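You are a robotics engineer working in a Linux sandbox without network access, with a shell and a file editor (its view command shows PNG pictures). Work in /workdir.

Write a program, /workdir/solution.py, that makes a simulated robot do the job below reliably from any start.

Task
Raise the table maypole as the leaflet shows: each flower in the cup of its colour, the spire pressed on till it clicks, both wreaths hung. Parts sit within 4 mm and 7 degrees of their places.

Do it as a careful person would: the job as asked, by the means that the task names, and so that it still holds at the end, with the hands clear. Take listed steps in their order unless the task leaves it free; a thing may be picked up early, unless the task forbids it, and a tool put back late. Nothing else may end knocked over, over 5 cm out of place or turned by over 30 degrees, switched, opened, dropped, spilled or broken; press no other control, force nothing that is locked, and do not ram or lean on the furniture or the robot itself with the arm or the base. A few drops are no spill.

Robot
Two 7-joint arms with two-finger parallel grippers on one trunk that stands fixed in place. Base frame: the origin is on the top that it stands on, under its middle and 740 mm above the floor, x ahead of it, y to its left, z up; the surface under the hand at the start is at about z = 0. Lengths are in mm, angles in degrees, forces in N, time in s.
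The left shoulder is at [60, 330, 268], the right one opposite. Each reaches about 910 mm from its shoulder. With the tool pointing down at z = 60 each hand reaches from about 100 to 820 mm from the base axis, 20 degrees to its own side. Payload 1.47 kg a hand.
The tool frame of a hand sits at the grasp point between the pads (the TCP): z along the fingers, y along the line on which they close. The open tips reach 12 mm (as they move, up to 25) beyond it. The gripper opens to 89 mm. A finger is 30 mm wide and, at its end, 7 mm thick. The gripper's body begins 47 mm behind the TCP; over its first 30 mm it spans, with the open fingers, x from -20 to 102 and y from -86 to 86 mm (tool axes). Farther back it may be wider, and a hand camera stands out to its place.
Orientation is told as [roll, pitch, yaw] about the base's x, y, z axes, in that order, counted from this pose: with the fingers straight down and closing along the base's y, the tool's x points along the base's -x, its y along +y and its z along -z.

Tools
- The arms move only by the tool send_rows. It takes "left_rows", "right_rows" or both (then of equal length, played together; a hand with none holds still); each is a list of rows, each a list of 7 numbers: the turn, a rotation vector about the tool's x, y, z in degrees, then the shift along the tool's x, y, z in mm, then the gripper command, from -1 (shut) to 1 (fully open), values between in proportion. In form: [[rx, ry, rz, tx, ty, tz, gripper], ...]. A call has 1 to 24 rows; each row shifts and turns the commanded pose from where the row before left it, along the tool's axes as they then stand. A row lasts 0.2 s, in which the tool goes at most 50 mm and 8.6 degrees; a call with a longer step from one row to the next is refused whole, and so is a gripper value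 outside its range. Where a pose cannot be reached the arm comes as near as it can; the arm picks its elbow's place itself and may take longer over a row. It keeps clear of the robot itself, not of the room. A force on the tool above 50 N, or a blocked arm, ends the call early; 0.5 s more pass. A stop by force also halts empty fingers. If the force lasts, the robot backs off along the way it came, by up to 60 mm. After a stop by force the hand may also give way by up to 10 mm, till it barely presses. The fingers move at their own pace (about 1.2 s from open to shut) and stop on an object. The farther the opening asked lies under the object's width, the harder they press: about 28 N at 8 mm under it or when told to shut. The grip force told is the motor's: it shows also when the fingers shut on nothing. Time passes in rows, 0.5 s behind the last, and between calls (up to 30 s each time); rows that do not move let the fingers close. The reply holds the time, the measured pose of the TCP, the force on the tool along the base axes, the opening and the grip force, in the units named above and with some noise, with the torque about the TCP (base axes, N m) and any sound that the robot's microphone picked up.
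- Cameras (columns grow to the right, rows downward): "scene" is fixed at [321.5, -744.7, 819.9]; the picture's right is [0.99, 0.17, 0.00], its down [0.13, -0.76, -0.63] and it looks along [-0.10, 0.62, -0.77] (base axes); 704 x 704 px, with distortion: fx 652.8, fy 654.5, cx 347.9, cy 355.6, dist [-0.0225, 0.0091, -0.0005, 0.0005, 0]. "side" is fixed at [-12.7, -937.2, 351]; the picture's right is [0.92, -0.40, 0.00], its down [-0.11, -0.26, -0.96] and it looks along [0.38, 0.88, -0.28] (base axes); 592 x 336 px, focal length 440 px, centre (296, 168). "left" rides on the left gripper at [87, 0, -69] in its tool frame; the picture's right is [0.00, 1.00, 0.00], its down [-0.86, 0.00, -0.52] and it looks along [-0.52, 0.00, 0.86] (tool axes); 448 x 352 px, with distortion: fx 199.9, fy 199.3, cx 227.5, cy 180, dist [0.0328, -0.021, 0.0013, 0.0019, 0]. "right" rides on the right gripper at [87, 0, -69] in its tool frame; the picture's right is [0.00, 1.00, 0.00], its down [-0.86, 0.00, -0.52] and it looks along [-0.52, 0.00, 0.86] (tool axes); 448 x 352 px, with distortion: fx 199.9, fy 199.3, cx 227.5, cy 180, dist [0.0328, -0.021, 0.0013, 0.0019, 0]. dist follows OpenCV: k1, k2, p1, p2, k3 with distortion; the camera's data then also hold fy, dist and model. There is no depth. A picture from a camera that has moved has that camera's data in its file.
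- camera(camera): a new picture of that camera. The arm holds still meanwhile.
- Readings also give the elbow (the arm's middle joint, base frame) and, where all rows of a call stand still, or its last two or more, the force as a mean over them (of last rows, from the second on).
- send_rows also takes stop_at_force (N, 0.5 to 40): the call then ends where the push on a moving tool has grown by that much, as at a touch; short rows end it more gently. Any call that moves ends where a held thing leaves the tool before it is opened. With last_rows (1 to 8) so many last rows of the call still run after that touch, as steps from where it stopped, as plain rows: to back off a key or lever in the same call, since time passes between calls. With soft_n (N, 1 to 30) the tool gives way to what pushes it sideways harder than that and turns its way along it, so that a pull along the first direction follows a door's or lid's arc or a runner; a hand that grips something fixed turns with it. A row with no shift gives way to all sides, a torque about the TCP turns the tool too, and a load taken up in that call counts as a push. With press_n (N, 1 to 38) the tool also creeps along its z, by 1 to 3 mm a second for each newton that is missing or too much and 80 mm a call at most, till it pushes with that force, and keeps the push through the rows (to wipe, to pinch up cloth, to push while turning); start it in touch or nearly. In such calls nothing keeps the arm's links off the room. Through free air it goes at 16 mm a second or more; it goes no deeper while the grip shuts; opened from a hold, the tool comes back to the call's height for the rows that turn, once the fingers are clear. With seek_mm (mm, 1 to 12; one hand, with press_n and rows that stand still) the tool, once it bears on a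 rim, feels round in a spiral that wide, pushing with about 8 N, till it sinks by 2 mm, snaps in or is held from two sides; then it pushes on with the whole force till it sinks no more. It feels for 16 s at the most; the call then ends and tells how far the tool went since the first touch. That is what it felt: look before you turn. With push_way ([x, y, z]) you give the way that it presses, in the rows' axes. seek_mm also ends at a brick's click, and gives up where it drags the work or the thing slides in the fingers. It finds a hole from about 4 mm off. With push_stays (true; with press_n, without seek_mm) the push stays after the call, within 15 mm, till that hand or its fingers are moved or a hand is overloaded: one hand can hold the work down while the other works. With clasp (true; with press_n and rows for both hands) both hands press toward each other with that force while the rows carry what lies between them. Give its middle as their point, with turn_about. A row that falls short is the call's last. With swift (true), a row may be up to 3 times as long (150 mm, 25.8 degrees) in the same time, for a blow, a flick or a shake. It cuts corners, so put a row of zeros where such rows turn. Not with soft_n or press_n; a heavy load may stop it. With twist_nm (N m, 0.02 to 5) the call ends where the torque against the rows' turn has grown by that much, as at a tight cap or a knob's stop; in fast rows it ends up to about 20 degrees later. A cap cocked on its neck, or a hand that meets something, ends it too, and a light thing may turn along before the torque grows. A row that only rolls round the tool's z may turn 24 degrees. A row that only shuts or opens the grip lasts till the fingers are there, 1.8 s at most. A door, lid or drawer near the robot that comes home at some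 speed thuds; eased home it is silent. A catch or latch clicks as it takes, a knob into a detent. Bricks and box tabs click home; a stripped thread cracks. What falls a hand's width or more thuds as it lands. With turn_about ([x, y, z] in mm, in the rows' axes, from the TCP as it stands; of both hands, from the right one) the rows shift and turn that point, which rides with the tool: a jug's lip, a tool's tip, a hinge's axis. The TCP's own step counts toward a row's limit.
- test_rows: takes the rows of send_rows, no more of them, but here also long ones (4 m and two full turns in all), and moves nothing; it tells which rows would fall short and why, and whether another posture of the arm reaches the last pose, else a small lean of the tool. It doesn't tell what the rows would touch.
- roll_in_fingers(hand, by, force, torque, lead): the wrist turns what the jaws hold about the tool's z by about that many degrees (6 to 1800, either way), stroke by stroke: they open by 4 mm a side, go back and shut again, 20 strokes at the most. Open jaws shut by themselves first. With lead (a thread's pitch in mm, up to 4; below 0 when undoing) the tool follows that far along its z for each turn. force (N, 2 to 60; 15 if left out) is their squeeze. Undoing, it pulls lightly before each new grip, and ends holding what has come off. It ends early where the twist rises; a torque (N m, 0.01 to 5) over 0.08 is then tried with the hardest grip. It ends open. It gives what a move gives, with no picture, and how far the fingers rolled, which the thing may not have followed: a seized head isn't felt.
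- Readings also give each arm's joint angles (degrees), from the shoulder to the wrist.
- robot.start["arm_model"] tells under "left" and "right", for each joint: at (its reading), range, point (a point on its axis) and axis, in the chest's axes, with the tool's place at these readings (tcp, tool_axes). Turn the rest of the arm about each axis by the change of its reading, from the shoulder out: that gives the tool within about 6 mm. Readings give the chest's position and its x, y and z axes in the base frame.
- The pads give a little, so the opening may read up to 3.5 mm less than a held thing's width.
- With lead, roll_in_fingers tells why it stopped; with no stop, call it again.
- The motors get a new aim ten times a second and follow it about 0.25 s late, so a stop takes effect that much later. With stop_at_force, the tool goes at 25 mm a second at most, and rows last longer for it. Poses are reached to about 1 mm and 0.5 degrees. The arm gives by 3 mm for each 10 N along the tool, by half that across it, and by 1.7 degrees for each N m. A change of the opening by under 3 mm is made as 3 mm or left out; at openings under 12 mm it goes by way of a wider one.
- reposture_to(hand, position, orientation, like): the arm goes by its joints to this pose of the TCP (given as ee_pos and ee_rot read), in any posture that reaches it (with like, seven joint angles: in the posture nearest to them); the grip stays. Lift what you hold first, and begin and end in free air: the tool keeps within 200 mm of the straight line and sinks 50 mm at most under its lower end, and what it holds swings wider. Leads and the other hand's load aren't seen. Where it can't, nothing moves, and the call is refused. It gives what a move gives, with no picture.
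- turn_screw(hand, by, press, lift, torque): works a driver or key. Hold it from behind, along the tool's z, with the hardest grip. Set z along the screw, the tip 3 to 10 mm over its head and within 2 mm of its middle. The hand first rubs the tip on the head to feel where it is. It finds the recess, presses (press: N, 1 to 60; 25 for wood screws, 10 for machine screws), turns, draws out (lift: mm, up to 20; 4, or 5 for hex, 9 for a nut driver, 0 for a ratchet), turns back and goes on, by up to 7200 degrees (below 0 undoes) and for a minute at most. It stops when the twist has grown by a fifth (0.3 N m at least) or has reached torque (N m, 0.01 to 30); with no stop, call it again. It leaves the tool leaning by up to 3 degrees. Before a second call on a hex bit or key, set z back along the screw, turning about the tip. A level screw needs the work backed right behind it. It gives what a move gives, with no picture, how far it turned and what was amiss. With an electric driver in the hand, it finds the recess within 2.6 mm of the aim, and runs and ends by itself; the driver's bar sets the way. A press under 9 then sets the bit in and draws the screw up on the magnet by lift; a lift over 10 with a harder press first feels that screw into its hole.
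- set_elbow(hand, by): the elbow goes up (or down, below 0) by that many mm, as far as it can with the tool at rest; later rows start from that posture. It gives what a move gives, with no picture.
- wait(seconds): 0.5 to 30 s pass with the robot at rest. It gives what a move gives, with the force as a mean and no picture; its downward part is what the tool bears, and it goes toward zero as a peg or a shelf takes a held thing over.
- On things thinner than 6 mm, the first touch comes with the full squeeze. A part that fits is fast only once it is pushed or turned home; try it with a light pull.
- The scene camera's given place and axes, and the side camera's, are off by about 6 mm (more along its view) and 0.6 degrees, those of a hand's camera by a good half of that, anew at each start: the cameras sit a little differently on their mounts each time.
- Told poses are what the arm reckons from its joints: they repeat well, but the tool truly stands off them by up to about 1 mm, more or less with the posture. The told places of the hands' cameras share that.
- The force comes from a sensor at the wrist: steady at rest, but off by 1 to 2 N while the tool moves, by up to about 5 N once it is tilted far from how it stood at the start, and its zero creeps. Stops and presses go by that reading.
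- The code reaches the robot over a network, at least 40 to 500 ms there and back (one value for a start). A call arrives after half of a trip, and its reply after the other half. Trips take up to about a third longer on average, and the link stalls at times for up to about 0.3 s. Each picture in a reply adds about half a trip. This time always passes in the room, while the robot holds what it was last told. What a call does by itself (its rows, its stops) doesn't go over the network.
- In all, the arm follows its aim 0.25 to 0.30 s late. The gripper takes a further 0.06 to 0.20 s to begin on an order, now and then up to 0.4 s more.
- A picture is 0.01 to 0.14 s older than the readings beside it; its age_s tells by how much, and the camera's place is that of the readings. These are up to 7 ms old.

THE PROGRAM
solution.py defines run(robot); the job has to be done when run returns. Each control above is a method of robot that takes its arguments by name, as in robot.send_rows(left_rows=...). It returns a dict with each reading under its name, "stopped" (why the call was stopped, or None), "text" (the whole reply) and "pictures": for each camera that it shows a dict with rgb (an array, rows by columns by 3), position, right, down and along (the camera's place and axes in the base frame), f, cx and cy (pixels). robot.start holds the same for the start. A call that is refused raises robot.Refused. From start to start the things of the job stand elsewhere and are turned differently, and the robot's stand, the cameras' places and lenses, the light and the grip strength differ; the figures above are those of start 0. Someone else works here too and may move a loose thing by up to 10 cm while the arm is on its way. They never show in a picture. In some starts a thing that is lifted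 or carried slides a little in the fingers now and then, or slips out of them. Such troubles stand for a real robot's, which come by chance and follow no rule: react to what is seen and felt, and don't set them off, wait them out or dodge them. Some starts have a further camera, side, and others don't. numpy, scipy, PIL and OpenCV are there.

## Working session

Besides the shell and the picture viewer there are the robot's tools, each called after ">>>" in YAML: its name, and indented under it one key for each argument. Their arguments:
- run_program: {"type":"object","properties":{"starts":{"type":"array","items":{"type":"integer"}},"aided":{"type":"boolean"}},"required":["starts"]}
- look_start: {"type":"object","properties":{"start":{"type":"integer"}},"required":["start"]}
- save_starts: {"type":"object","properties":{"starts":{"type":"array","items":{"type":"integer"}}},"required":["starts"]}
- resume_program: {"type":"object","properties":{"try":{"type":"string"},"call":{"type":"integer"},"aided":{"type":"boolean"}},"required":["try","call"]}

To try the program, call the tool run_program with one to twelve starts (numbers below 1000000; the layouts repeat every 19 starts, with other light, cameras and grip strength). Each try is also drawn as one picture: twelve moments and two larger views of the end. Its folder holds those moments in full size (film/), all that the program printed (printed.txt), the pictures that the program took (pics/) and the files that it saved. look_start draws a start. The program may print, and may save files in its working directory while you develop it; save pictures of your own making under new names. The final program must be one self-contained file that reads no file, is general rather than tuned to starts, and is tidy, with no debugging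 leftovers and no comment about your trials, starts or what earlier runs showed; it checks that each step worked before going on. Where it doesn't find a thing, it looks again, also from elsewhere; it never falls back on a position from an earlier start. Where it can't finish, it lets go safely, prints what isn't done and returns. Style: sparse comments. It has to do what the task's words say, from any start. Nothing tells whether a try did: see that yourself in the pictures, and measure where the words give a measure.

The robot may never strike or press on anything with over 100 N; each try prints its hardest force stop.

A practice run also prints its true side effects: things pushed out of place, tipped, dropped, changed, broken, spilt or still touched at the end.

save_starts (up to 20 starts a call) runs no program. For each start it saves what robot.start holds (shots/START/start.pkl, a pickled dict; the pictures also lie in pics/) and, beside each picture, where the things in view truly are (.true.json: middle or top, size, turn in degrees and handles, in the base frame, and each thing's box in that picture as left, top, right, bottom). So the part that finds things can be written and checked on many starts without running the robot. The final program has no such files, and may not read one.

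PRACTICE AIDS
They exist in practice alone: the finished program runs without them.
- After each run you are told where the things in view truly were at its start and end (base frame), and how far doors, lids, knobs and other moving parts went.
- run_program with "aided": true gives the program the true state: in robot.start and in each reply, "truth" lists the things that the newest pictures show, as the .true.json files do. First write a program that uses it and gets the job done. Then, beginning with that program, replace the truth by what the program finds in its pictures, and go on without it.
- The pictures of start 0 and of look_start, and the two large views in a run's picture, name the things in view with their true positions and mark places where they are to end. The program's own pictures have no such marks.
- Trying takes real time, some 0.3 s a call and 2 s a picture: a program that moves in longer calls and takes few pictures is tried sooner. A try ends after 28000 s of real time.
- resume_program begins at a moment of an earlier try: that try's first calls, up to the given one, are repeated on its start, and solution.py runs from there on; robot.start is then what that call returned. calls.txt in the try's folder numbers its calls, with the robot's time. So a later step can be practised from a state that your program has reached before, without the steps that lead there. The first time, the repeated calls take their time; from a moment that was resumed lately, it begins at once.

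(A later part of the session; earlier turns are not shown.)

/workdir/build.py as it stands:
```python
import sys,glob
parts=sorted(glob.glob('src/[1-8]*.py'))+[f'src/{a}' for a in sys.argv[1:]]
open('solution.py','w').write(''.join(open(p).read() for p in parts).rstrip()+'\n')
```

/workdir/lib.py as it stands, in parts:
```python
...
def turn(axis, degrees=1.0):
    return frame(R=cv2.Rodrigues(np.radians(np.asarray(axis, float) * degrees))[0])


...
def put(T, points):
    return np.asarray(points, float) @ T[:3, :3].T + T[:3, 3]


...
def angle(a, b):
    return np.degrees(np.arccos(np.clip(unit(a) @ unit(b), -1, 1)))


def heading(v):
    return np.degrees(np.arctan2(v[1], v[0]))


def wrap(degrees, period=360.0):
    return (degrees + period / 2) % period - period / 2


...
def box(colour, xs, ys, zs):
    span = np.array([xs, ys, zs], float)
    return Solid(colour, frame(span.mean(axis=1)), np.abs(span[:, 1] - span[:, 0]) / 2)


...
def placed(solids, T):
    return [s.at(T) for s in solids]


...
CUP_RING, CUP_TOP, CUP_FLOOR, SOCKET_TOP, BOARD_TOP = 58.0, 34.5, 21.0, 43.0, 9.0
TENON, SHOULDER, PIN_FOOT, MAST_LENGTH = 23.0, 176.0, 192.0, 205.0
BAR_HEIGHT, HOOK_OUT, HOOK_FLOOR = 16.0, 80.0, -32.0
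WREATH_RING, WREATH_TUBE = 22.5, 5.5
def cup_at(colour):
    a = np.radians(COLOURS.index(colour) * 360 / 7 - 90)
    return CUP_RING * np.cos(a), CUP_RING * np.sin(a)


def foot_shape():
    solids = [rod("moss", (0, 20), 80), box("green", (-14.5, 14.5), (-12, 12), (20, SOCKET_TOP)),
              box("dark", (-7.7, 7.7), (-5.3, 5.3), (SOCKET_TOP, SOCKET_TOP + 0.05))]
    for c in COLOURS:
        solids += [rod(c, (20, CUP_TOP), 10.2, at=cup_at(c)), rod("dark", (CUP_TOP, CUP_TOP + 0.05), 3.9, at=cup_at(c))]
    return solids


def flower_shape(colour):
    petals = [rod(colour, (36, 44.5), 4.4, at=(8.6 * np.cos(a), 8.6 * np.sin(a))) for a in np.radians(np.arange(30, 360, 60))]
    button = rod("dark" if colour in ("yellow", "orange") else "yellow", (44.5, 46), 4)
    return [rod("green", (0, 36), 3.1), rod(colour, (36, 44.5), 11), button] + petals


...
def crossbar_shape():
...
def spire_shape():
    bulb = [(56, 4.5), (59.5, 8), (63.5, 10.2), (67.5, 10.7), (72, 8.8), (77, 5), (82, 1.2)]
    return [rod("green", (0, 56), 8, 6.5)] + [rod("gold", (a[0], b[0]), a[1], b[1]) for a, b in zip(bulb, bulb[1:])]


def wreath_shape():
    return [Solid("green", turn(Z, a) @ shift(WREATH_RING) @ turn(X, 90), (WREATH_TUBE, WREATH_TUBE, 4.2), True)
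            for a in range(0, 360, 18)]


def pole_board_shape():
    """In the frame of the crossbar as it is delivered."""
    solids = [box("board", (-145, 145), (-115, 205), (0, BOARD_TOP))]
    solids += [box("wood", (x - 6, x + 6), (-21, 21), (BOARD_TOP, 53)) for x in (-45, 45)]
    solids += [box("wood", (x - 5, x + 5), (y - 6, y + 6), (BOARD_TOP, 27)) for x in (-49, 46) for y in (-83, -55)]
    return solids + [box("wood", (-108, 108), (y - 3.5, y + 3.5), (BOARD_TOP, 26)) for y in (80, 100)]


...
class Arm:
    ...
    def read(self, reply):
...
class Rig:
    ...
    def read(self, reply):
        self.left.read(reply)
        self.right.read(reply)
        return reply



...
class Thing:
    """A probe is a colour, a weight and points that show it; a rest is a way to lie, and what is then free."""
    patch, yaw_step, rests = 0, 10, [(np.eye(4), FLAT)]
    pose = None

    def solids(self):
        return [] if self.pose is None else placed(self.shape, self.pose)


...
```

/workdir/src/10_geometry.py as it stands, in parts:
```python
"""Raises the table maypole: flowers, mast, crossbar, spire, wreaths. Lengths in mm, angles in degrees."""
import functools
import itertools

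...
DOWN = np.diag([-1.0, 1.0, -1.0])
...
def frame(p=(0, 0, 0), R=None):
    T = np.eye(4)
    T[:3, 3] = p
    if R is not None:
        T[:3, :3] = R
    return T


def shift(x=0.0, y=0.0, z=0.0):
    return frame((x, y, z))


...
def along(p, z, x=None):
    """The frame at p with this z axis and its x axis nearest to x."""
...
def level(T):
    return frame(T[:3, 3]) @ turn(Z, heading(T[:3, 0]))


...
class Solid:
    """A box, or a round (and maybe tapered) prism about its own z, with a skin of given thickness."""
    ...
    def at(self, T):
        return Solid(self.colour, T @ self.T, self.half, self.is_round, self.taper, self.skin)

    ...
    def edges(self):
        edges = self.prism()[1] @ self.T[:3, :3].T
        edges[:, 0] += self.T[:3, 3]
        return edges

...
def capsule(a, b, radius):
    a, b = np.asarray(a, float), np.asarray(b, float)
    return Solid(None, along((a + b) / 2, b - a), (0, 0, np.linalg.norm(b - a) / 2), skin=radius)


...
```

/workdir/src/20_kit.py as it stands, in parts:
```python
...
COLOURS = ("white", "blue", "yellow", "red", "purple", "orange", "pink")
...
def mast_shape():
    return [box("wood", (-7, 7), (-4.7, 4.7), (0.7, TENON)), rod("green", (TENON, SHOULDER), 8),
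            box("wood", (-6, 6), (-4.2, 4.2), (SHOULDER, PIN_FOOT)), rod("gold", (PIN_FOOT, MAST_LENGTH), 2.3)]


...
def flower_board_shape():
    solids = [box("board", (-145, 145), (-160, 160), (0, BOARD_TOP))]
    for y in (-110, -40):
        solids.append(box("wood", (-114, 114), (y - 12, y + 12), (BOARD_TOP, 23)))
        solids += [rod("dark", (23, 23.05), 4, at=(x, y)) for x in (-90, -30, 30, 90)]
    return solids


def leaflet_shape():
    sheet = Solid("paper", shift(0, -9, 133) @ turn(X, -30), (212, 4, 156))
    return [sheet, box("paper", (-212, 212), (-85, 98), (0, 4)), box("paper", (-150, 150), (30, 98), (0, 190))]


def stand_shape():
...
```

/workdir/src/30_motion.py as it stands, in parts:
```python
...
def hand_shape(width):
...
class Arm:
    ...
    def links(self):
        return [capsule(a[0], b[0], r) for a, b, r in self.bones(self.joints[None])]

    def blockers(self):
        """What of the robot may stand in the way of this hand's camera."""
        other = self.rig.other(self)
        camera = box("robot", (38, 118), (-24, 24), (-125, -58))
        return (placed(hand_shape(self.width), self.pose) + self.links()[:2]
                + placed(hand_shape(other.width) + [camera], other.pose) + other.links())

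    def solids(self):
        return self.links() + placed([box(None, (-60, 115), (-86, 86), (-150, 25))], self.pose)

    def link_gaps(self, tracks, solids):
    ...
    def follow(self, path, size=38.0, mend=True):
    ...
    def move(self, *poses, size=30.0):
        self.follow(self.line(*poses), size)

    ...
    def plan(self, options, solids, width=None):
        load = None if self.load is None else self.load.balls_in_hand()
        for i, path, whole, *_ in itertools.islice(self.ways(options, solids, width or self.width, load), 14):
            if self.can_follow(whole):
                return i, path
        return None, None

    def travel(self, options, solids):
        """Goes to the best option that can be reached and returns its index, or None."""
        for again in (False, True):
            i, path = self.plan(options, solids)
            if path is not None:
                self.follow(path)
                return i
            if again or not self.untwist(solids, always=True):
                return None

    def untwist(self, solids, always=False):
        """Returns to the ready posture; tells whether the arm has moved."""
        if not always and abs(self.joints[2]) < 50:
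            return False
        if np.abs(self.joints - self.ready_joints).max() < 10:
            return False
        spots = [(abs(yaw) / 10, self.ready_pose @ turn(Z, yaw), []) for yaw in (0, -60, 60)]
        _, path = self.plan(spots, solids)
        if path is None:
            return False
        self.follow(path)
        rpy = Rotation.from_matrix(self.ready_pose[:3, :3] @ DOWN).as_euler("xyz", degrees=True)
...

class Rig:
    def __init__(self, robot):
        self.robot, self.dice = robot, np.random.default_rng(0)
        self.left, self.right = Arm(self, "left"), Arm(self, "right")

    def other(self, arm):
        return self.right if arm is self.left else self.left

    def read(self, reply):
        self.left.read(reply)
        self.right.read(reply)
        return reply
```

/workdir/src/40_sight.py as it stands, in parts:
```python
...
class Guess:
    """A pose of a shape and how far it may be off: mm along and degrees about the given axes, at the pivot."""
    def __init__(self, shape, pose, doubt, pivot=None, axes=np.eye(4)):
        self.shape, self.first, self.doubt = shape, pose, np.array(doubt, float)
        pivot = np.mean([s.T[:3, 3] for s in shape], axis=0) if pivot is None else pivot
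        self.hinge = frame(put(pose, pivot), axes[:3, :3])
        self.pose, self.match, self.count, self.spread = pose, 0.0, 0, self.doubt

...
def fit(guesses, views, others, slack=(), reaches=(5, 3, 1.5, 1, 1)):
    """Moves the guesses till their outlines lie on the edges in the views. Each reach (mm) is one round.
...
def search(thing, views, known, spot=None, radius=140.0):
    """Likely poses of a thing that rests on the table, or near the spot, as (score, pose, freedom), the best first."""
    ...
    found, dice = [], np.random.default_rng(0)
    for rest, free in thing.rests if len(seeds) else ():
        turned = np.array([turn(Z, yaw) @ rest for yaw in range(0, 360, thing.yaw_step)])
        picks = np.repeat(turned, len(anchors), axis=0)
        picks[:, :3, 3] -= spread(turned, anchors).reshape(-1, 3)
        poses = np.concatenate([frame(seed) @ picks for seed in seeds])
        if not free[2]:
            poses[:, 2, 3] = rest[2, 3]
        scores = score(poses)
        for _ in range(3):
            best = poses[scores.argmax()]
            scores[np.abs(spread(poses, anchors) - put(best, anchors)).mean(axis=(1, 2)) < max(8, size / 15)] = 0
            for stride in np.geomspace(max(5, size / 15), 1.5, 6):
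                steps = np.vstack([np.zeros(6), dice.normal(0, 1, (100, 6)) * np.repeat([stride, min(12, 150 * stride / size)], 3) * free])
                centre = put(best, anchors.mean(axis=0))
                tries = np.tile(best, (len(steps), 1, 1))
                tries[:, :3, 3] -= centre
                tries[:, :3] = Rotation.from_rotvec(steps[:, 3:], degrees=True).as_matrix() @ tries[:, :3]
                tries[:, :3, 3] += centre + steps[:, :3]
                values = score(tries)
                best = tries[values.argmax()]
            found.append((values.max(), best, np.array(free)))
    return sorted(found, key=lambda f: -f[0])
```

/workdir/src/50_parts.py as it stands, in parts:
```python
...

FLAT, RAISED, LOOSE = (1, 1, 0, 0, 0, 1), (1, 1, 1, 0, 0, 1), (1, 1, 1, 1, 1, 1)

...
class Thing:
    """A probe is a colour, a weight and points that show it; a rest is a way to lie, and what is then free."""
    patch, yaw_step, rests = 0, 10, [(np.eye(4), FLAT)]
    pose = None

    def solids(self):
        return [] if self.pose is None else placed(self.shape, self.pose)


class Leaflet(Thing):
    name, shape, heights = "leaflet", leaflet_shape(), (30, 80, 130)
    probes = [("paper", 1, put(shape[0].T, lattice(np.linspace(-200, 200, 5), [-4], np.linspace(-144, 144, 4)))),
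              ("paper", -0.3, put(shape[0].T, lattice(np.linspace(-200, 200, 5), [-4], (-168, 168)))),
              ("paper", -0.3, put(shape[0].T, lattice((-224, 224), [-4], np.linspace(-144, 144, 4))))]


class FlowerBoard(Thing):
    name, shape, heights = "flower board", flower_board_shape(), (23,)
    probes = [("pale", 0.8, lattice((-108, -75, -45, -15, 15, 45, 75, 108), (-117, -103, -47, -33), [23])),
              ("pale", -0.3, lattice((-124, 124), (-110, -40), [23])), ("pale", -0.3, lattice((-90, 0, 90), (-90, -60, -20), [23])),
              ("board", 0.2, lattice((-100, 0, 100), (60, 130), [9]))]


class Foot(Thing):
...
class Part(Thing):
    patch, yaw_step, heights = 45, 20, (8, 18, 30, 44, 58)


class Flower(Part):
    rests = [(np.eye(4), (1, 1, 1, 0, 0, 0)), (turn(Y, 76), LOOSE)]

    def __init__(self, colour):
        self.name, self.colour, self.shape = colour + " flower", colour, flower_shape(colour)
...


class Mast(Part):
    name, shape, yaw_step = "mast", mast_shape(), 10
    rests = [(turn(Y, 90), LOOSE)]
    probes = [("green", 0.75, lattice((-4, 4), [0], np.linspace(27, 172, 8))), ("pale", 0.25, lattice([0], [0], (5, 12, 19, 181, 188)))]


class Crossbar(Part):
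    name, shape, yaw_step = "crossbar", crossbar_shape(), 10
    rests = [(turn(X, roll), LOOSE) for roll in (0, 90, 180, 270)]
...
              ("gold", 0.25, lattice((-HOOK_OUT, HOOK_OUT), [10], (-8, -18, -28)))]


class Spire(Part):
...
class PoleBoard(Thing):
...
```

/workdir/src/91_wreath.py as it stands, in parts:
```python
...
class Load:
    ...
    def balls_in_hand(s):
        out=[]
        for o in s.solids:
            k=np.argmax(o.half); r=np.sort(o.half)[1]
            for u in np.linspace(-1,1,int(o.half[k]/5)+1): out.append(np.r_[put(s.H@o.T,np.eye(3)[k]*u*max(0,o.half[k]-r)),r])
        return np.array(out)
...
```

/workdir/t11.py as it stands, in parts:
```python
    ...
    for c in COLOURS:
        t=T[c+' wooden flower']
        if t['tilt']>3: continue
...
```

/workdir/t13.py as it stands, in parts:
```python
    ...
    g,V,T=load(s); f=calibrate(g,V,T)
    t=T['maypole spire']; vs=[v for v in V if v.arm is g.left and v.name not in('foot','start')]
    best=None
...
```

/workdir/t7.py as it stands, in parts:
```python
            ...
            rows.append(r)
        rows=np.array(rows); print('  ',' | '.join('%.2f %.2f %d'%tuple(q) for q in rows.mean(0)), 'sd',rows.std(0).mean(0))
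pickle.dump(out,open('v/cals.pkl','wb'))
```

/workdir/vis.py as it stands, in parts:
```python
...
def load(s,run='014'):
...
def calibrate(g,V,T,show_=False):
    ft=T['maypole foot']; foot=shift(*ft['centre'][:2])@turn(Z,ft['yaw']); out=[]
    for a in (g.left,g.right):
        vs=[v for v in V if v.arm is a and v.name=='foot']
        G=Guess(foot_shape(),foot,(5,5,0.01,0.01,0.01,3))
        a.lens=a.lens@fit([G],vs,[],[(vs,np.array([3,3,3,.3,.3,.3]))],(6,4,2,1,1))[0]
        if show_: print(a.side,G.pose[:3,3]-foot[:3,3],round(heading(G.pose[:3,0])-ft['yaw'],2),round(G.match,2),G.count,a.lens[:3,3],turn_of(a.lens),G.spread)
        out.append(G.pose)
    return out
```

```bash
cd /workdir && python - <<'E'
s=open('src/40_sight.py').read()
s=s.replace('        for _ in range(3):\n            best = poses','        for _ in range(4):\n            best = poses')
s+='''

def recognise(thing, views, others, spot=None, radius=140.0):
    """The best guess for a thing at rest, or None."""
    found, guesses = search(thing, views, others, spot, radius), []
    for score, pose, free in found[:4]:
        if score > max(0.15, 0.7 * found[0][0]):
            for spin in thing.spins:
                guesses.append(Guess(thing.looks, pose @ turn(Z, spin), free * thing.doubt + 0.01, axes=pose))
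                fit(guesses[-1:], views, others, reaches=thing.reaches)
                guesses[-1].merit = guesses[-1].match * score
    return max(guesses, key=lambda g: g.merit, default=None)
'''
open('src/40_sight.py','w').write(s)
s=open('src/50_parts.py').read()
s=s.replace('FLAT, RAISED, LOOSE = (1, 1, 0, 0, 0, 1), (1, 1, 1, 0, 0, 1), (1, 1, 1, 1, 1, 1)','FLAT, UPRIGHT, LOOSE = (1, 1, 0, 0, 0, 1), (1, 1, 1, 0.15, 0.15, 1), (1, 1, 1, 1, 1, 1)')
s=s.replace('(1, 1, 1, 0, 0, 0)','UPRIGHT').replace('RAISED','LOOSE')
s=s.replace('''    pose = None
''','''    spins, doubt, reaches = (0,), (8, 8, 8, 4, 4, 4), (9, 6, 4, 3)
    pose = None

    @property
    def looks(self):
        return self.shape
''')
s=s.replace('''(8, 18, 30, 44, 58)
''','''(8, 18, 30, 44, 58)
    doubt, reaches = (4, 4, 4, 8, 8, 20), (5, 3, 1.5, 1)
''')
s=s.replace('''class Flower(Part):
''','''class Flower(Part):
    spins = (0, 20, 40)
''')
s=s.replace('''"mast", mast_shape(), 10
''','''"mast", mast_shape(), 10
    spins = (0, 45, 90, 135)
''')
s+='''    looks = [s for kind, T in load for s in placed(kind.shape, T)]
'''
s=s.replace('''    name, shape, heights = "leaflet", leaflet_shape(), (30, 80, 130)
''','''    name, shape, heights = "leaflet", leaflet_shape(), (30, 80, 130)
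    looks = shape[:1]
''')
s=s.replace('''    name, shape, heights = "flower board", flower_board_shape(), (23,)
''','''    name, shape, heights = "flower board", flower_board_shape(), (23,)
    looks = shape[1:]
''')
open('src/50_parts.py','w').write(s)
s=open('src/20_kit.py').read()
s=s.replace('solids.append(box("wood", (-114, 114)','solids.append(box("pale", (-114, 114)')
open('src/20_kit.py','w').write(s)
E
cat > t15.py <<'E'
from vis import *
import sys
for s in [int(a) for a in sys.argv[1:]] or (0,20,41,5,16,32):
    g,V,T=load(s); vs=[v for v in V if v.name in('start','survey')]
    known=stand_shape(); print('==',s,len(vs)); calibrate(g,V,T)
    for th,n in ((Leaflet(),'maypole leaflet'),(Foot(),'maypole foot'),(FlowerBoard(),'flower board'),(PoleBoard(),'crossbar')):
        t0=time.time(); G=recognise(th,vs,known); t=T[n]
        if not G: print(n,'none'); continue
        th.pose=G.pose; known=known+th.solids()
        print(th.name,'%.2f %.2f'%(G.merit,G.match),th.pose[:2,3]-t['centre'][:2],round(wrap(heading(th.pose[:3,0])-t['yaw']),1),round(time.time()-t0,1),end=' | ')
    known+=placed(th.looks,th.pose); print()
    for th,n,c in [(Spire(),'maypole spire',41)]+[(Flower(c),c+' wooden flower',23) for c in COLOURS]:
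        t0=time.time(); G=recognise(th,vs,known); t=T[n]
        if not G: print(n,'none'); continue
        th.pose=G.pose; known=known+th.solids()
        print('  ',th.name[:6],'%.2f %.2f'%(G.merit,G.match),put(th.pose,(0,0,c))-t['centre'],round(angle(th.pose[:3,2],Z)),t['tilt'],round(time.time()-t0,1),end='\n' if n[:2] in('wh','ye','pu','pi') else ' ')
E
python t15.py
```

```text
== 0 8
leaflet 0.33 0.67 [-3.23 -0.5 ] 0.1 0.9 | foot 0.68 0.86 [-0.22 -0.37] -0.2 1.1 | flower board 0.66 0.99 [ 0.03 -0.62] -0.2 1.3 | pole board 0.54 0.78 [-0.22  0.24] -0.1 0.9 | 
   spire 0.65 0.78 [ 0.27 -0.32 -1.25] 85 86 0.6    white  0.37 0.70 [-0.28 -0.73  1.15] 0 0 1.2
   blue f 0.57 0.90 [ 0.24 -0.34  1.26] 1 0 1.3    yellow 0.59 0.93 [-0.06  0.78  0.95] 4 0 1.4
   red fl 0.74 0.89 [ 0.91 -0.18  0.6 ] 77 76 1.3    purple 0.46 0.77 [ 0.7  -1.41  1.27] 3 0 1.5
   orange 0.32 0.52 [-14.14  -2.8    6.67] 47 0 1.5    pink f 0.49 0.93 [-0.51 -1.15 -2.93] 0 0 0.9
== 20 6
leaflet 0.30 0.66 [-4.64  0.55] -0.2 0.7 | foot 0.56 0.83 [ 0.05 -0.61] -0.5 0.9 | flower board 0.63 0.99 [-0.37 -0.7 ] -0.1 1.0 | pole board 0.30 0.76 [-0.82 -1.39] -0.2 0.6 | 
   spire 0.64 0.80 [-0.56 -1.36  0.52] 86 87 0.5    white  0.60 0.92 [-0.39 -1.07  0.8 ] 1 0 1.2
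   blue f 0.54 0.92 [ 0.6  -2.63  0.35] 5 0 1.0    yellow 0.22 0.40 [21.68  4.15  5.34] 81 0 0.8
   red fl 0.20 0.41 [  0.69   2.95 -23.84] 66 0 0.5    purple 0.58 0.92 [-0.19 -0.35  1.71] 1 0 0.9
   orange 0.57 0.99 [ 2.27 -1.75  0.36] 7 0 1.2    pink f 0.41 0.85 [-5.4   2.2  -7.32] 2 0 0.6
== 41 8
leaflet 0.39 0.68 [-4.37  0.6 ] -0.3 0.8 | foot 0.55 0.80 [-0.36 -0.72] 0.1 1.0 | flower board 0.59 0.96 [-0.2   0.03] -0.4 1.3 | pole board 0.61 0.82 [-1.48  0.08] -0.4 0.7 | 
   spire 0.58 0.73 [-0.25 -0.   -1.15] 86 87 0.6    white  0.52 0.90 [-0.51  0.02 -0.13] 1 0 1.3
   blue f 0.53 0.89 [ 0.18  0.47 -0.26] 2 0 1.0    yellow 0.48 0.86 [ 1.47 -0.28 -0.64] 5 0 1.0
red wooden flower none
   purple 0.46 0.79 [-0.07  0.92  0.08] 3 0 1.2
   orange 0.54 0.95 [-0.01  0.31 -0.84] 2 0 1.1    pink f 0.04 0.17 [317.87  99.01  11.81] 5 0 1.2
== 5 8
leaflet 0.35 0.65 [-1.93 -2.7 ] -0.0 0.9 | foot 0.61 0.82 [ 0.49 -0.17] 0.3 1.1 | flower board 0.64 0.95 [0.58 0.04] -0.0 1.3 | pole board 0.58 0.79 [0.32 0.08] -0.1 0.6 | 
   spire 0.56 0.68 [ 0.46  0.8  -0.79] 89 87 0.5    white  0.70 0.88 [1.19 0.58 1.89] 80 82 0.7
   blue f 0.48 0.73 [0.8  0.61 1.29] 1 0 1.3    yellow 0.59 0.91 [ 0.98 -0.07  0.21] 1 0 1.1
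   red fl 0.64 0.82 [0.34 0.26 0.1 ] 74 76 1.0    purple 0.47 0.74 [0.43 1.09 1.3 ] 3 0 1.4
   orange 0.29 0.50 [ -6.41 -14.7    9.06] 54 0 1.3    pink f 0.43 0.76 [-0.17  0.19 -0.29] 3 0 1.0
== 16 8
leaflet 0.34 0.63 [-3.96 -1.96] -0.0 0.8 | foot 0.59 0.85 [-0.71 -0.2 ] -0.2 1.0 | flower board 0.66 0.97 [-0.49 -0.34] -0.1 1.1 | pole board 0.48 0.78 [-0.12  0.11] -0.3 0.7 | 
   spire 0.53 0.66 [-1.2  -0.21 -0.66] 86 87 0.5    white  0.43 0.78 [3.87 8.73 4.86] 32 0 1.1
   blue f 0.44 0.76 [-1.56 -1.39 -0.06] 6 0 1.0    yellow 0.57 0.92 [-0.43 -0.49 -0.27] 0 0 1.1
   red fl 0.12 0.22 [ -184.02 -1100.5     -9.38] 69 0 0.7    purple 0.43 0.75 [ 0.45 -1.2   2.57] 3 0 1.2
   orange 0.33 0.57 [ -0.79 -11.83   5.97] 41 0 1.3    pink f 0.38 0.79 [ 7.   -3.41 14.38] 2 0 0.7
== 32 8
leaflet 0.29 0.63 [-2.83  0.05] 0.1 0.9 | foot 0.63 0.81 [-0.46  0.04] 0.4 1.1 | flower board 0.56 0.91 [-0.24 -0.17] -0.1 1.4 | pole board 0.59 0.82 [-0.26  0.22] -0.1 0.6 | 
   spire 0.68 0.85 [ 0.88 -0.22 -2.76] 90 87 0.6    white  0.48 0.81 [-0.44 -0.32  1.55] 1 0 1.3
   blue f 0.52 0.90 [ 0.53 -0.24  0.65] 2 0 1.1    yellow 0.59 0.98 [ 1.6  -0.58 -0.07] 5 0 1.0
   red fl 0.12 0.22 [ -61.6  -784.26   10.79] 60 0 0.7    purple 0.54 0.89 [0.07 1.09 1.47] 4 0 1.2
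   orange 0.38 0.64 [-2.19 -0.75  0.05] 10 0 1.2    pink f 0.48 0.83 [2.64 1.   0.58] 8 0 1.3
```

```bash
cd /workdir
python - <<'E'
s=open('src/40_sight.py').read()
a=s.index('def recognise(')
s=s[:a]+'''def recognise(thing, views, others, spot=None, radius=140.0):
    """The best guess for a thing at rest, or None. Its merit joins how well the colours and the edges agree."""
    found, guesses = search(thing, views, others, spot, radius), []
    for score, pose, free in found:
        if score > max(0.15, 0.7 * found[0][0]):
            for spin in thing.spins:
                guess = Guess(thing.looks, pose @ turn(Z, spin), np.minimum(3 * free, 1) * thing.doubt + 0.01, axes=pose)
                fit([guess], views, others, reaches=thing.reaches)
                guess.merit = guess.match * score
                guesses.append(guess)
    return max(guesses, key=lambda g: g.merit, default=None)
'''
s=s.replace('''        scores = score(poses)
        for _ in range(4):''','''        scores, refined = score(poses), []
        for _ in range(4):''').replace('''            found.append((values.max(), best, np.array(free)))
''','''            refined.append((values.max(), best, np.array(free)))
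        found += sorted(refined, key=lambda f: -f[0])[:2]
''')
s=s.replace("self.pose, self.match, self.count, self.spread = pose, 0.0, 0, self.doubt","self.pose, self.match, self.count, self.spread, self.merit = pose, 0.0, 0, self.doubt, 0.0")
open('src/40_sight.py','w').write(s)

s=open('src/30_motion.py').read()
s=s.replace('''        camera = box("robot", (38, 118), (-24, 24), (-125, -58))
        return (placed(hand_shape(self.width), self.pose) + self.links()[:2]
                + placed(hand_shape(other.width) + [camera], other.pose) + other.links())

    def solids(self):
        return self.links() + placed([box(None, (-60, 115), (-86, 86), (-150, 25))], self.pose)
''','''        return placed(hand_shape(self.width), self.pose) + self.links()[:2] + other.solids()

    def solids(self):
        camera = box("robot", (38, 118), (-24, 24), (-125, -58))
        return placed(hand_shape(self.width) + [camera], self.pose) + self.links()
''')
s=s.replace("load = None if self.load is None else self.load.balls_in_hand()","load = None if self.load is None else self.load.balls(self.load.in_hand)")
a=s.index('    def travel(self'); b=s.index('class Rig:')
s=s[:a]+'''    def travel(self, options, solids):
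        """Goes to the best option that can be reached and returns its index, or None."""
        i, path = self.plan(options, solids)
        if path is not None:
            self.follow(path)
        return i

    def park(self, solids):
        """Goes to the side and takes the ready posture there."""
        if np.abs(self.joints - self.ready_joints).max() < 25:
            return
        if self.travel([(abs(yaw), self.ready_pose @ turn(Z, yaw), []) for yaw in (0, -60, 60, -120, 120)], solids) is None:
            self.move(shift(z=max(0, 330 - self.aim[2, 3])) @ self.aim)
        elif np.abs(self.joints - self.ready_joints).max() >= 25:
            rpy = Rotation.from_matrix(self.ready_pose[:3, :3] @ DOWN).as_euler("xyz", degrees=True)
            with contextlib.suppress(self.rig.robot.Refused):
                self.rig.read(self.rig.robot.reposture_to(hand=self.side, position=self.ready_pose[:3, 3].tolist(),
                                                          orientation=rpy.tolist(), like=self.ready_joints.tolist()))


'''+s[b:]
open('src/30_motion.py','w').write(s)
s=open('src/10_geometry.py').read()
s=s.replace('import functools\n','import contextlib\nimport functools\n')
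s=s.replace('return Solid(None, along((a + b) / 2','return Solid("robot", along((a + b) / 2')
open('src/10_geometry.py','w').write(s)
E
cat > src/50_parts.py <<'E'

# ---------------------------------------------------------------- the things on the table

FLAT, UPRIGHT, LYING = (1, 1, 0, 0, 0, 1), (1, 1, 1, 0.05, 0.05, 1), (1, 1, 1, 0.35, 0.35, 1)


def lattice(xs, ys, zs):
    return np.array(list(itertools.product(xs, ys, zs)), float)


def circle(radius, z, count=6, at=(0, 0)):
    a = np.arange(count) * 2 * np.pi / count
    return np.column_stack([at[0] + radius * np.cos(a), at[1] + radius * np.sin(a), np.full(count, z)])


class Thing:
    """A probe is a colour, a weight and points that show it; a rest is a way to lie, and what is then free."""
    patch, yaw_step, rests = 0, 10, [(np.eye(4), FLAT)]
    spins, doubt, reaches = (0,), (8, 8, 8, 4, 4, 4), (9, 6, 4, 3)
    pose = None

    @property
    def looks(self):
        return self.shape

    def solids(self):
        return [] if self.pose is None else placed(self.shape, self.pose)

    def marks(self):
        return put(self.pose, np.vstack([points for _, weight, points in self.probes if weight > 0]))

    def middle(self):
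        return self.marks().mean(axis=0)


class Leaflet(Thing):
    name, shape, heights = "leaflet", leaflet_shape(), (30, 80, 130)
    looks = shape[:1]
    probes = [("paper", 1, put(shape[0].T, lattice(np.linspace(-200, 200, 5), [-4], np.linspace(-144, 144, 4)))),
              ("paper", -0.3, put(shape[0].T, lattice(np.linspace(-200, 200, 5), [-4], (-168, 168)))),
              ("paper", -0.3, put(shape[0].T, lattice((-224, 224), [-4], np.linspace(-144, 144, 4))))]


class FlowerBoard(Thing):
    name, shape, heights = "flower board", flower_board_shape(), (23,)
    looks = shape[1:]
    probes = [("pale", 0.8, lattice((-108, -75, -45, -15, 15, 45, 75, 108), (-117, -103, -47, -33), [23])),
              ("pale", -0.3, lattice((-124, 124), (-110, -40), [23])),
              ("pale", -0.3, lattice((-90, 0, 90), (-90, -60, -20), [23])),
              ("board", 0.2, lattice((-100, 0, 100), (60, 130), [9]))]


class Foot(Thing):
    name, shape, heights = "foot", foot_shape(), (32,)
    reaches = (8, 4, 2, 1)
    probes = [(c, 0.1, circle(7, CUP_TOP, 4, cup_at(c))) for c in COLOURS[1:] + COLOURS[:1]] + [("moss", 0.3, circle(32, 20, 7))]


class Part(Thing):
    """A part goes to its site on its base by the steps of its route, which are offsets in the site's frame."""
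    patch, yaw_step, heights = 45, 20, (8, 18, 30, 44, 58)
    doubt, reaches = (4, 4, 4, 8, 8, 20), (5, 3, 1.5, 1)
    # Where on the pads a part may lie: across them and along them.
    offsets = [(x, z) for x in (0, -5, 5, -9, 9) for z in (11.5, 14, 16.5, 19, 21)]
    seated, in_hand, width = False, None, 0.0

    def __init__(self, base):
        self.base = base

    def up(self):
        return self.pose[2, :3]

    def closing_lines(self, step):
        """Turns about a rod's own axis that put y level, or at every step if it stands."""
        if self.up()[2] > 0.85:
            return [turn(Z, 90 + a) for a in range(0, 360, step)]
        return [turn(Z, heading(self.up()) + a) for a in (0, 180)]

    def grips(self):
        """For each hold its width and the choice of (cost, tool pose in the part's frame)."""
        for cost, hold, width, offsets in self.holds():
            if (self.pose @ hold)[2, 2] > 0.45:
                yield width, [(cost + 1.5 * abs(x - offsets[0][0]) + 3 * abs(z - offsets[0][1]),
                               hold @ frame(R=DOWN) @ shift(-x, 0, -z)) for x, z in offsets]

    def balls(self, T):
        points = np.concatenate([s.edges[::max(1, len(s.edges) // 24), 0] for s in self.shape])
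        points = put(T, points[::max(1, len(points) // 70)])
        return np.column_stack([points, np.ones(len(points))])


class Flower(Part):
    spins, route, seek = (0, 20, 40), [(0, 0, 26)], 6
    rests = [(np.eye(4), UPRIGHT), (turn(Y, 76), LYING)]
    seats = [turn(Z, a) for a in range(0, 360, 60)]

    def __init__(self, base, colour):
        super().__init__(base)
        self.name, self.colour, self.shape = colour + " flower", colour, flower_shape(colour)
        self.probes = [(colour, 0.7, circle(9, 41)), ("green", 0.3, lattice([0], [0], (3, 9, 15, 21, 27)))]

    def site(self, base):
        return base @ shift(*cup_at(self.colour), CUP_FLOOR)

    def holds(self):
        for line, lean in itertools.product(self.closing_lines(60), (0, -20, 20, -40, 40, -52, 52, -64, 64, -76, 76)):
            yield 1.2 * abs(lean), shift(z=40.3) @ line @ turn(Y, lean), 25.5, self.offsets


class Mast(Part):
    name, shape, yaw_step = "mast", mast_shape(), 10
    spins, route, seek = (0, 45, 90, 135), [(0, 0, 34)], 8
    rests = [(turn(Y, 90), LYING)]
    seats = [np.eye(4), turn(Z, 180)]
    probes = [("green", 0.75, lattice((-4, 4), [0], np.linspace(27, 172, 8))),
              ("pale", 0.25, lattice([0], [0], (5, 12, 19, 181, 188)))]

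    def site(self, base):
        return base @ shift(z=CUP_FLOOR)

    def holds(self):
        for h, line, lean in itertools.product((100, 75, 125), self.closing_lines(30), (-55, 55, -70, 70, -85, 85)):
            yield abs(h - 100) + abs(lean) - 55, shift(z=h) @ line @ turn(Y, lean), 16.0, self.offsets


class Crossbar(Part):
    name, shape, yaw_step = "crossbar", crossbar_shape(), 10
    doubt, route, seek = (4, 4, 4, 10, 6, 6), [(0, 0, 38)], 0
    rests = [(turn(X, roll), LYING) for roll in (0, 90, 180, 270)]
    seats = [np.eye(4)]
    probes = [("green", 0.75, lattice(np.linspace(-91, 91, 8), (-5, 5), [8])),
              ("gold", 0.25, lattice((-HOOK_OUT, HOOK_OUT), [10], (-8, -18, -28)))]

    def site(self, base):
        return base @ shift(z=SHOULDER)

    def holds(self):
        for x, roll, flip, lean in itertools.product((0, -48, 48), (0, 90, 270), (0, 180), (0, -30, 30)):
            if x or not roll:
                hold = shift(x, 0, BAR_HEIGHT / 2) @ turn(X, roll) @ turn(Z, flip) @ turn(Y, lean)
                yield abs(x) + abs(lean), hold, 16.0 if roll else 17.5, self.offsets[1:]


class Spire(Part):
    name, shape = "spire", spire_shape()
    route, seek = [(0, 0, 23)], 0
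    rests = [(turn(Y, 87), LYING), (np.eye(4), UPRIGHT)]
    seats = [turn(Z, a) for a in range(0, 360, 20)]
    probes = [("green", 0.6, lattice((-3, 3), [0], (3, 15, 27, 39, 51))),
              ("gold", 0.4, np.vstack([circle(6, 66, 4), (0, 0, 75)]))]

    def site(self, base):
        return base @ shift(z=PIN_FOOT)

    def holds(self):
        for h, line, lean in itertools.product((30, 20), self.closing_lines(30), (-60, 60, -74, 74, -87, 87)):
            yield 2 * (30 - h) + abs(lean) - 60, shift(z=h) @ line @ turn(Y, lean), 14.7, self.offsets


class Wreath(Part):
    name, shape = "wreath", wreath_shape()
    doubt, route, seek = (4, 4, 4, 10, 10, 0), [(0, -35, 12), (0, 0, 12)], 0
    rests = [(turn(X, 90), LYING), (np.eye(4), LYING)]
    seats = [turn(X, flip) @ turn(Z, a) for flip in (90, -90) for a in range(0, 360, 10)]
    probes = [("green", 1, circle(WREATH_RING, 0, 10)), ("green", -0.3, circle(4, 0, 3))]

    def __init__(self, base, end):
        super().__init__(base)
        self.end = end

    def site(self, base):
        return level(base @ shift(self.end * HOOK_OUT, 0, HOOK_FLOOR)) @ shift(z=WREATH_TUBE - WREATH_RING - 1)

    def holds(self):
        if abs(self.up()[2]) < 0.7:
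            for face, side, lean in itertools.product((Z, -Z), (-26, 26), (0, -20, 20)):
                top = self.up() * (1, 1, 0)
                yield abs(lean), along((0, 0, 0), top, np.cross(face, top)) @ turn(Y, lean), 11.5, [(side, 27)]
        else:
            for yaw, lean in itertools.product(range(0, 360, 30), (0, -15, 15)):
                hold = turn(X, 90 - 90 * np.sign(self.up()[2])) @ turn(Z, yaw) @ turn(Y, lean)
                yield 0, hold, 56.0, [(x, z) for x in (0, -7, 7) for z in (15, 16.5, 18)]


class PoleBoard(Thing):
    name, shape, heights, patch = "pole board", pole_board_shape(), (25, 45, 62), 45
    load = [(Mast, along((-99.5, -69, 25), X, Z)), (Crossbar, shift(z=54)),
            (Wreath, shift(-55, 90, 37) @ turn(X, 90)), (Wreath, shift(55, 90, 37) @ turn(X, 90))]
    looks = [s for kind, T in load for s in placed(kind.shape, T)]
    probes = [("green", 1, np.vstack([put(T, kind.probes[0][2][::3]) for kind, T in load])),
              ("green", -0.3, lattice((0, -110, 110), [90], (25, 45)))]
E
sed -i 's/(Spire(),/(Spire(None),/; s/Flower(c),c+/Flower(None,c),c+/' t15.py; python t15.py 0 5 16
```

```text
== 0 8
leaflet 0.33 0.67 [-3.23 -0.5 ] 0.1 0.8 | foot 0.68 0.86 [-0.22 -0.37] -0.2 1.2 | flower board 0.66 0.99 [ 0.03 -0.62] -0.2 1.2 | pole board 0.54 0.78 [-0.22  0.24] -0.1 0.8 | 
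   spire 0.65 0.79 [ 0.33 -0.31 -1.75] 86 86 0.6    white  0.38 0.71 [-0.09 -1.13  1.14] 1 0 1.3
   blue f 0.57 0.90 [ 0.23 -0.32  1.25] 1 0 1.3    yellow 0.60 0.94 [ 0.09 -0.13  1.01] 1 0 1.4
   red fl 0.73 0.88 [0.77 0.5  0.04] 73 76 0.8    purple 0.46 0.76 [ 0.07 -0.8   1.15] 1 0 1.6
   orange 0.46 0.76 [-0.43 -0.59  1.09] 1 0 1.6    pink f 0.49 0.93 [-1.51 -3.02 -9.71] 2 0 1.0
== 5 8
leaflet 0.35 0.65 [-1.93 -2.7 ] -0.0 0.8 | foot 0.61 0.82 [ 0.48 -0.17] 0.3 1.2 | flower board 0.64 0.95 [0.58 0.04] -0.0 1.2 | pole board 0.57 0.79 [0.32 0.08] -0.1 0.7 | 
   spire 0.56 0.68 [ 0.51  0.54 -0.69] 88 87 0.6    white  0.71 0.89 [1.26 0.83 1.52] 79 82 0.8
   blue f 0.47 0.73 [0.97 0.47 1.17] 1 0 1.5    yellow 0.60 0.92 [0.99 0.24 0.22] 0 0 1.4
   red fl 0.65 0.83 [0.32 0.27 0.25] 74 76 0.7    purple 0.47 0.75 [0.56 0.86 1.38] 1 0 1.5
   orange 0.41 0.76 [0.51 0.32 0.04] 1 0 1.5    pink f 0.43 0.75 [ 0.11 -0.15 -0.27] 2 0 1.2
== 16 8
leaflet 0.34 0.63 [-3.96 -1.96] -0.0 0.8 | foot 0.58 0.85 [-0.7 -0.2] -0.2 1.1 | flower board 0.66 0.97 [-0.49 -0.34] -0.1 1.1 | pole board 0.47 0.78 [-0.12  0.11] -0.3 0.7 | 
   spire 0.54 0.66 [-0.97 -0.23 -1.03] 87 87 0.5    white  0.41 0.76 [0.71 8.71 4.7 ] 29 0 1.3
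   blue f 0.45 0.75 [ 0.03 -0.38 -0.25] 1 0 1.4    yellow 0.57 0.92 [-0.25 -0.5  -0.27] 0 0 1.2
   red fl 0.10 0.17 [ -199.61 -1116.69   -30.18] 70 0 0.8    purple 0.42 0.75 [-0.13 -0.63  2.55] 1 0 1.2
   orange 0.47 0.84 [-0.72 -0.42  0.77] 1 0 1.3    pink f 0.39 0.81 [ 4.9  -1.99 10.07] 1 0 0.7
```

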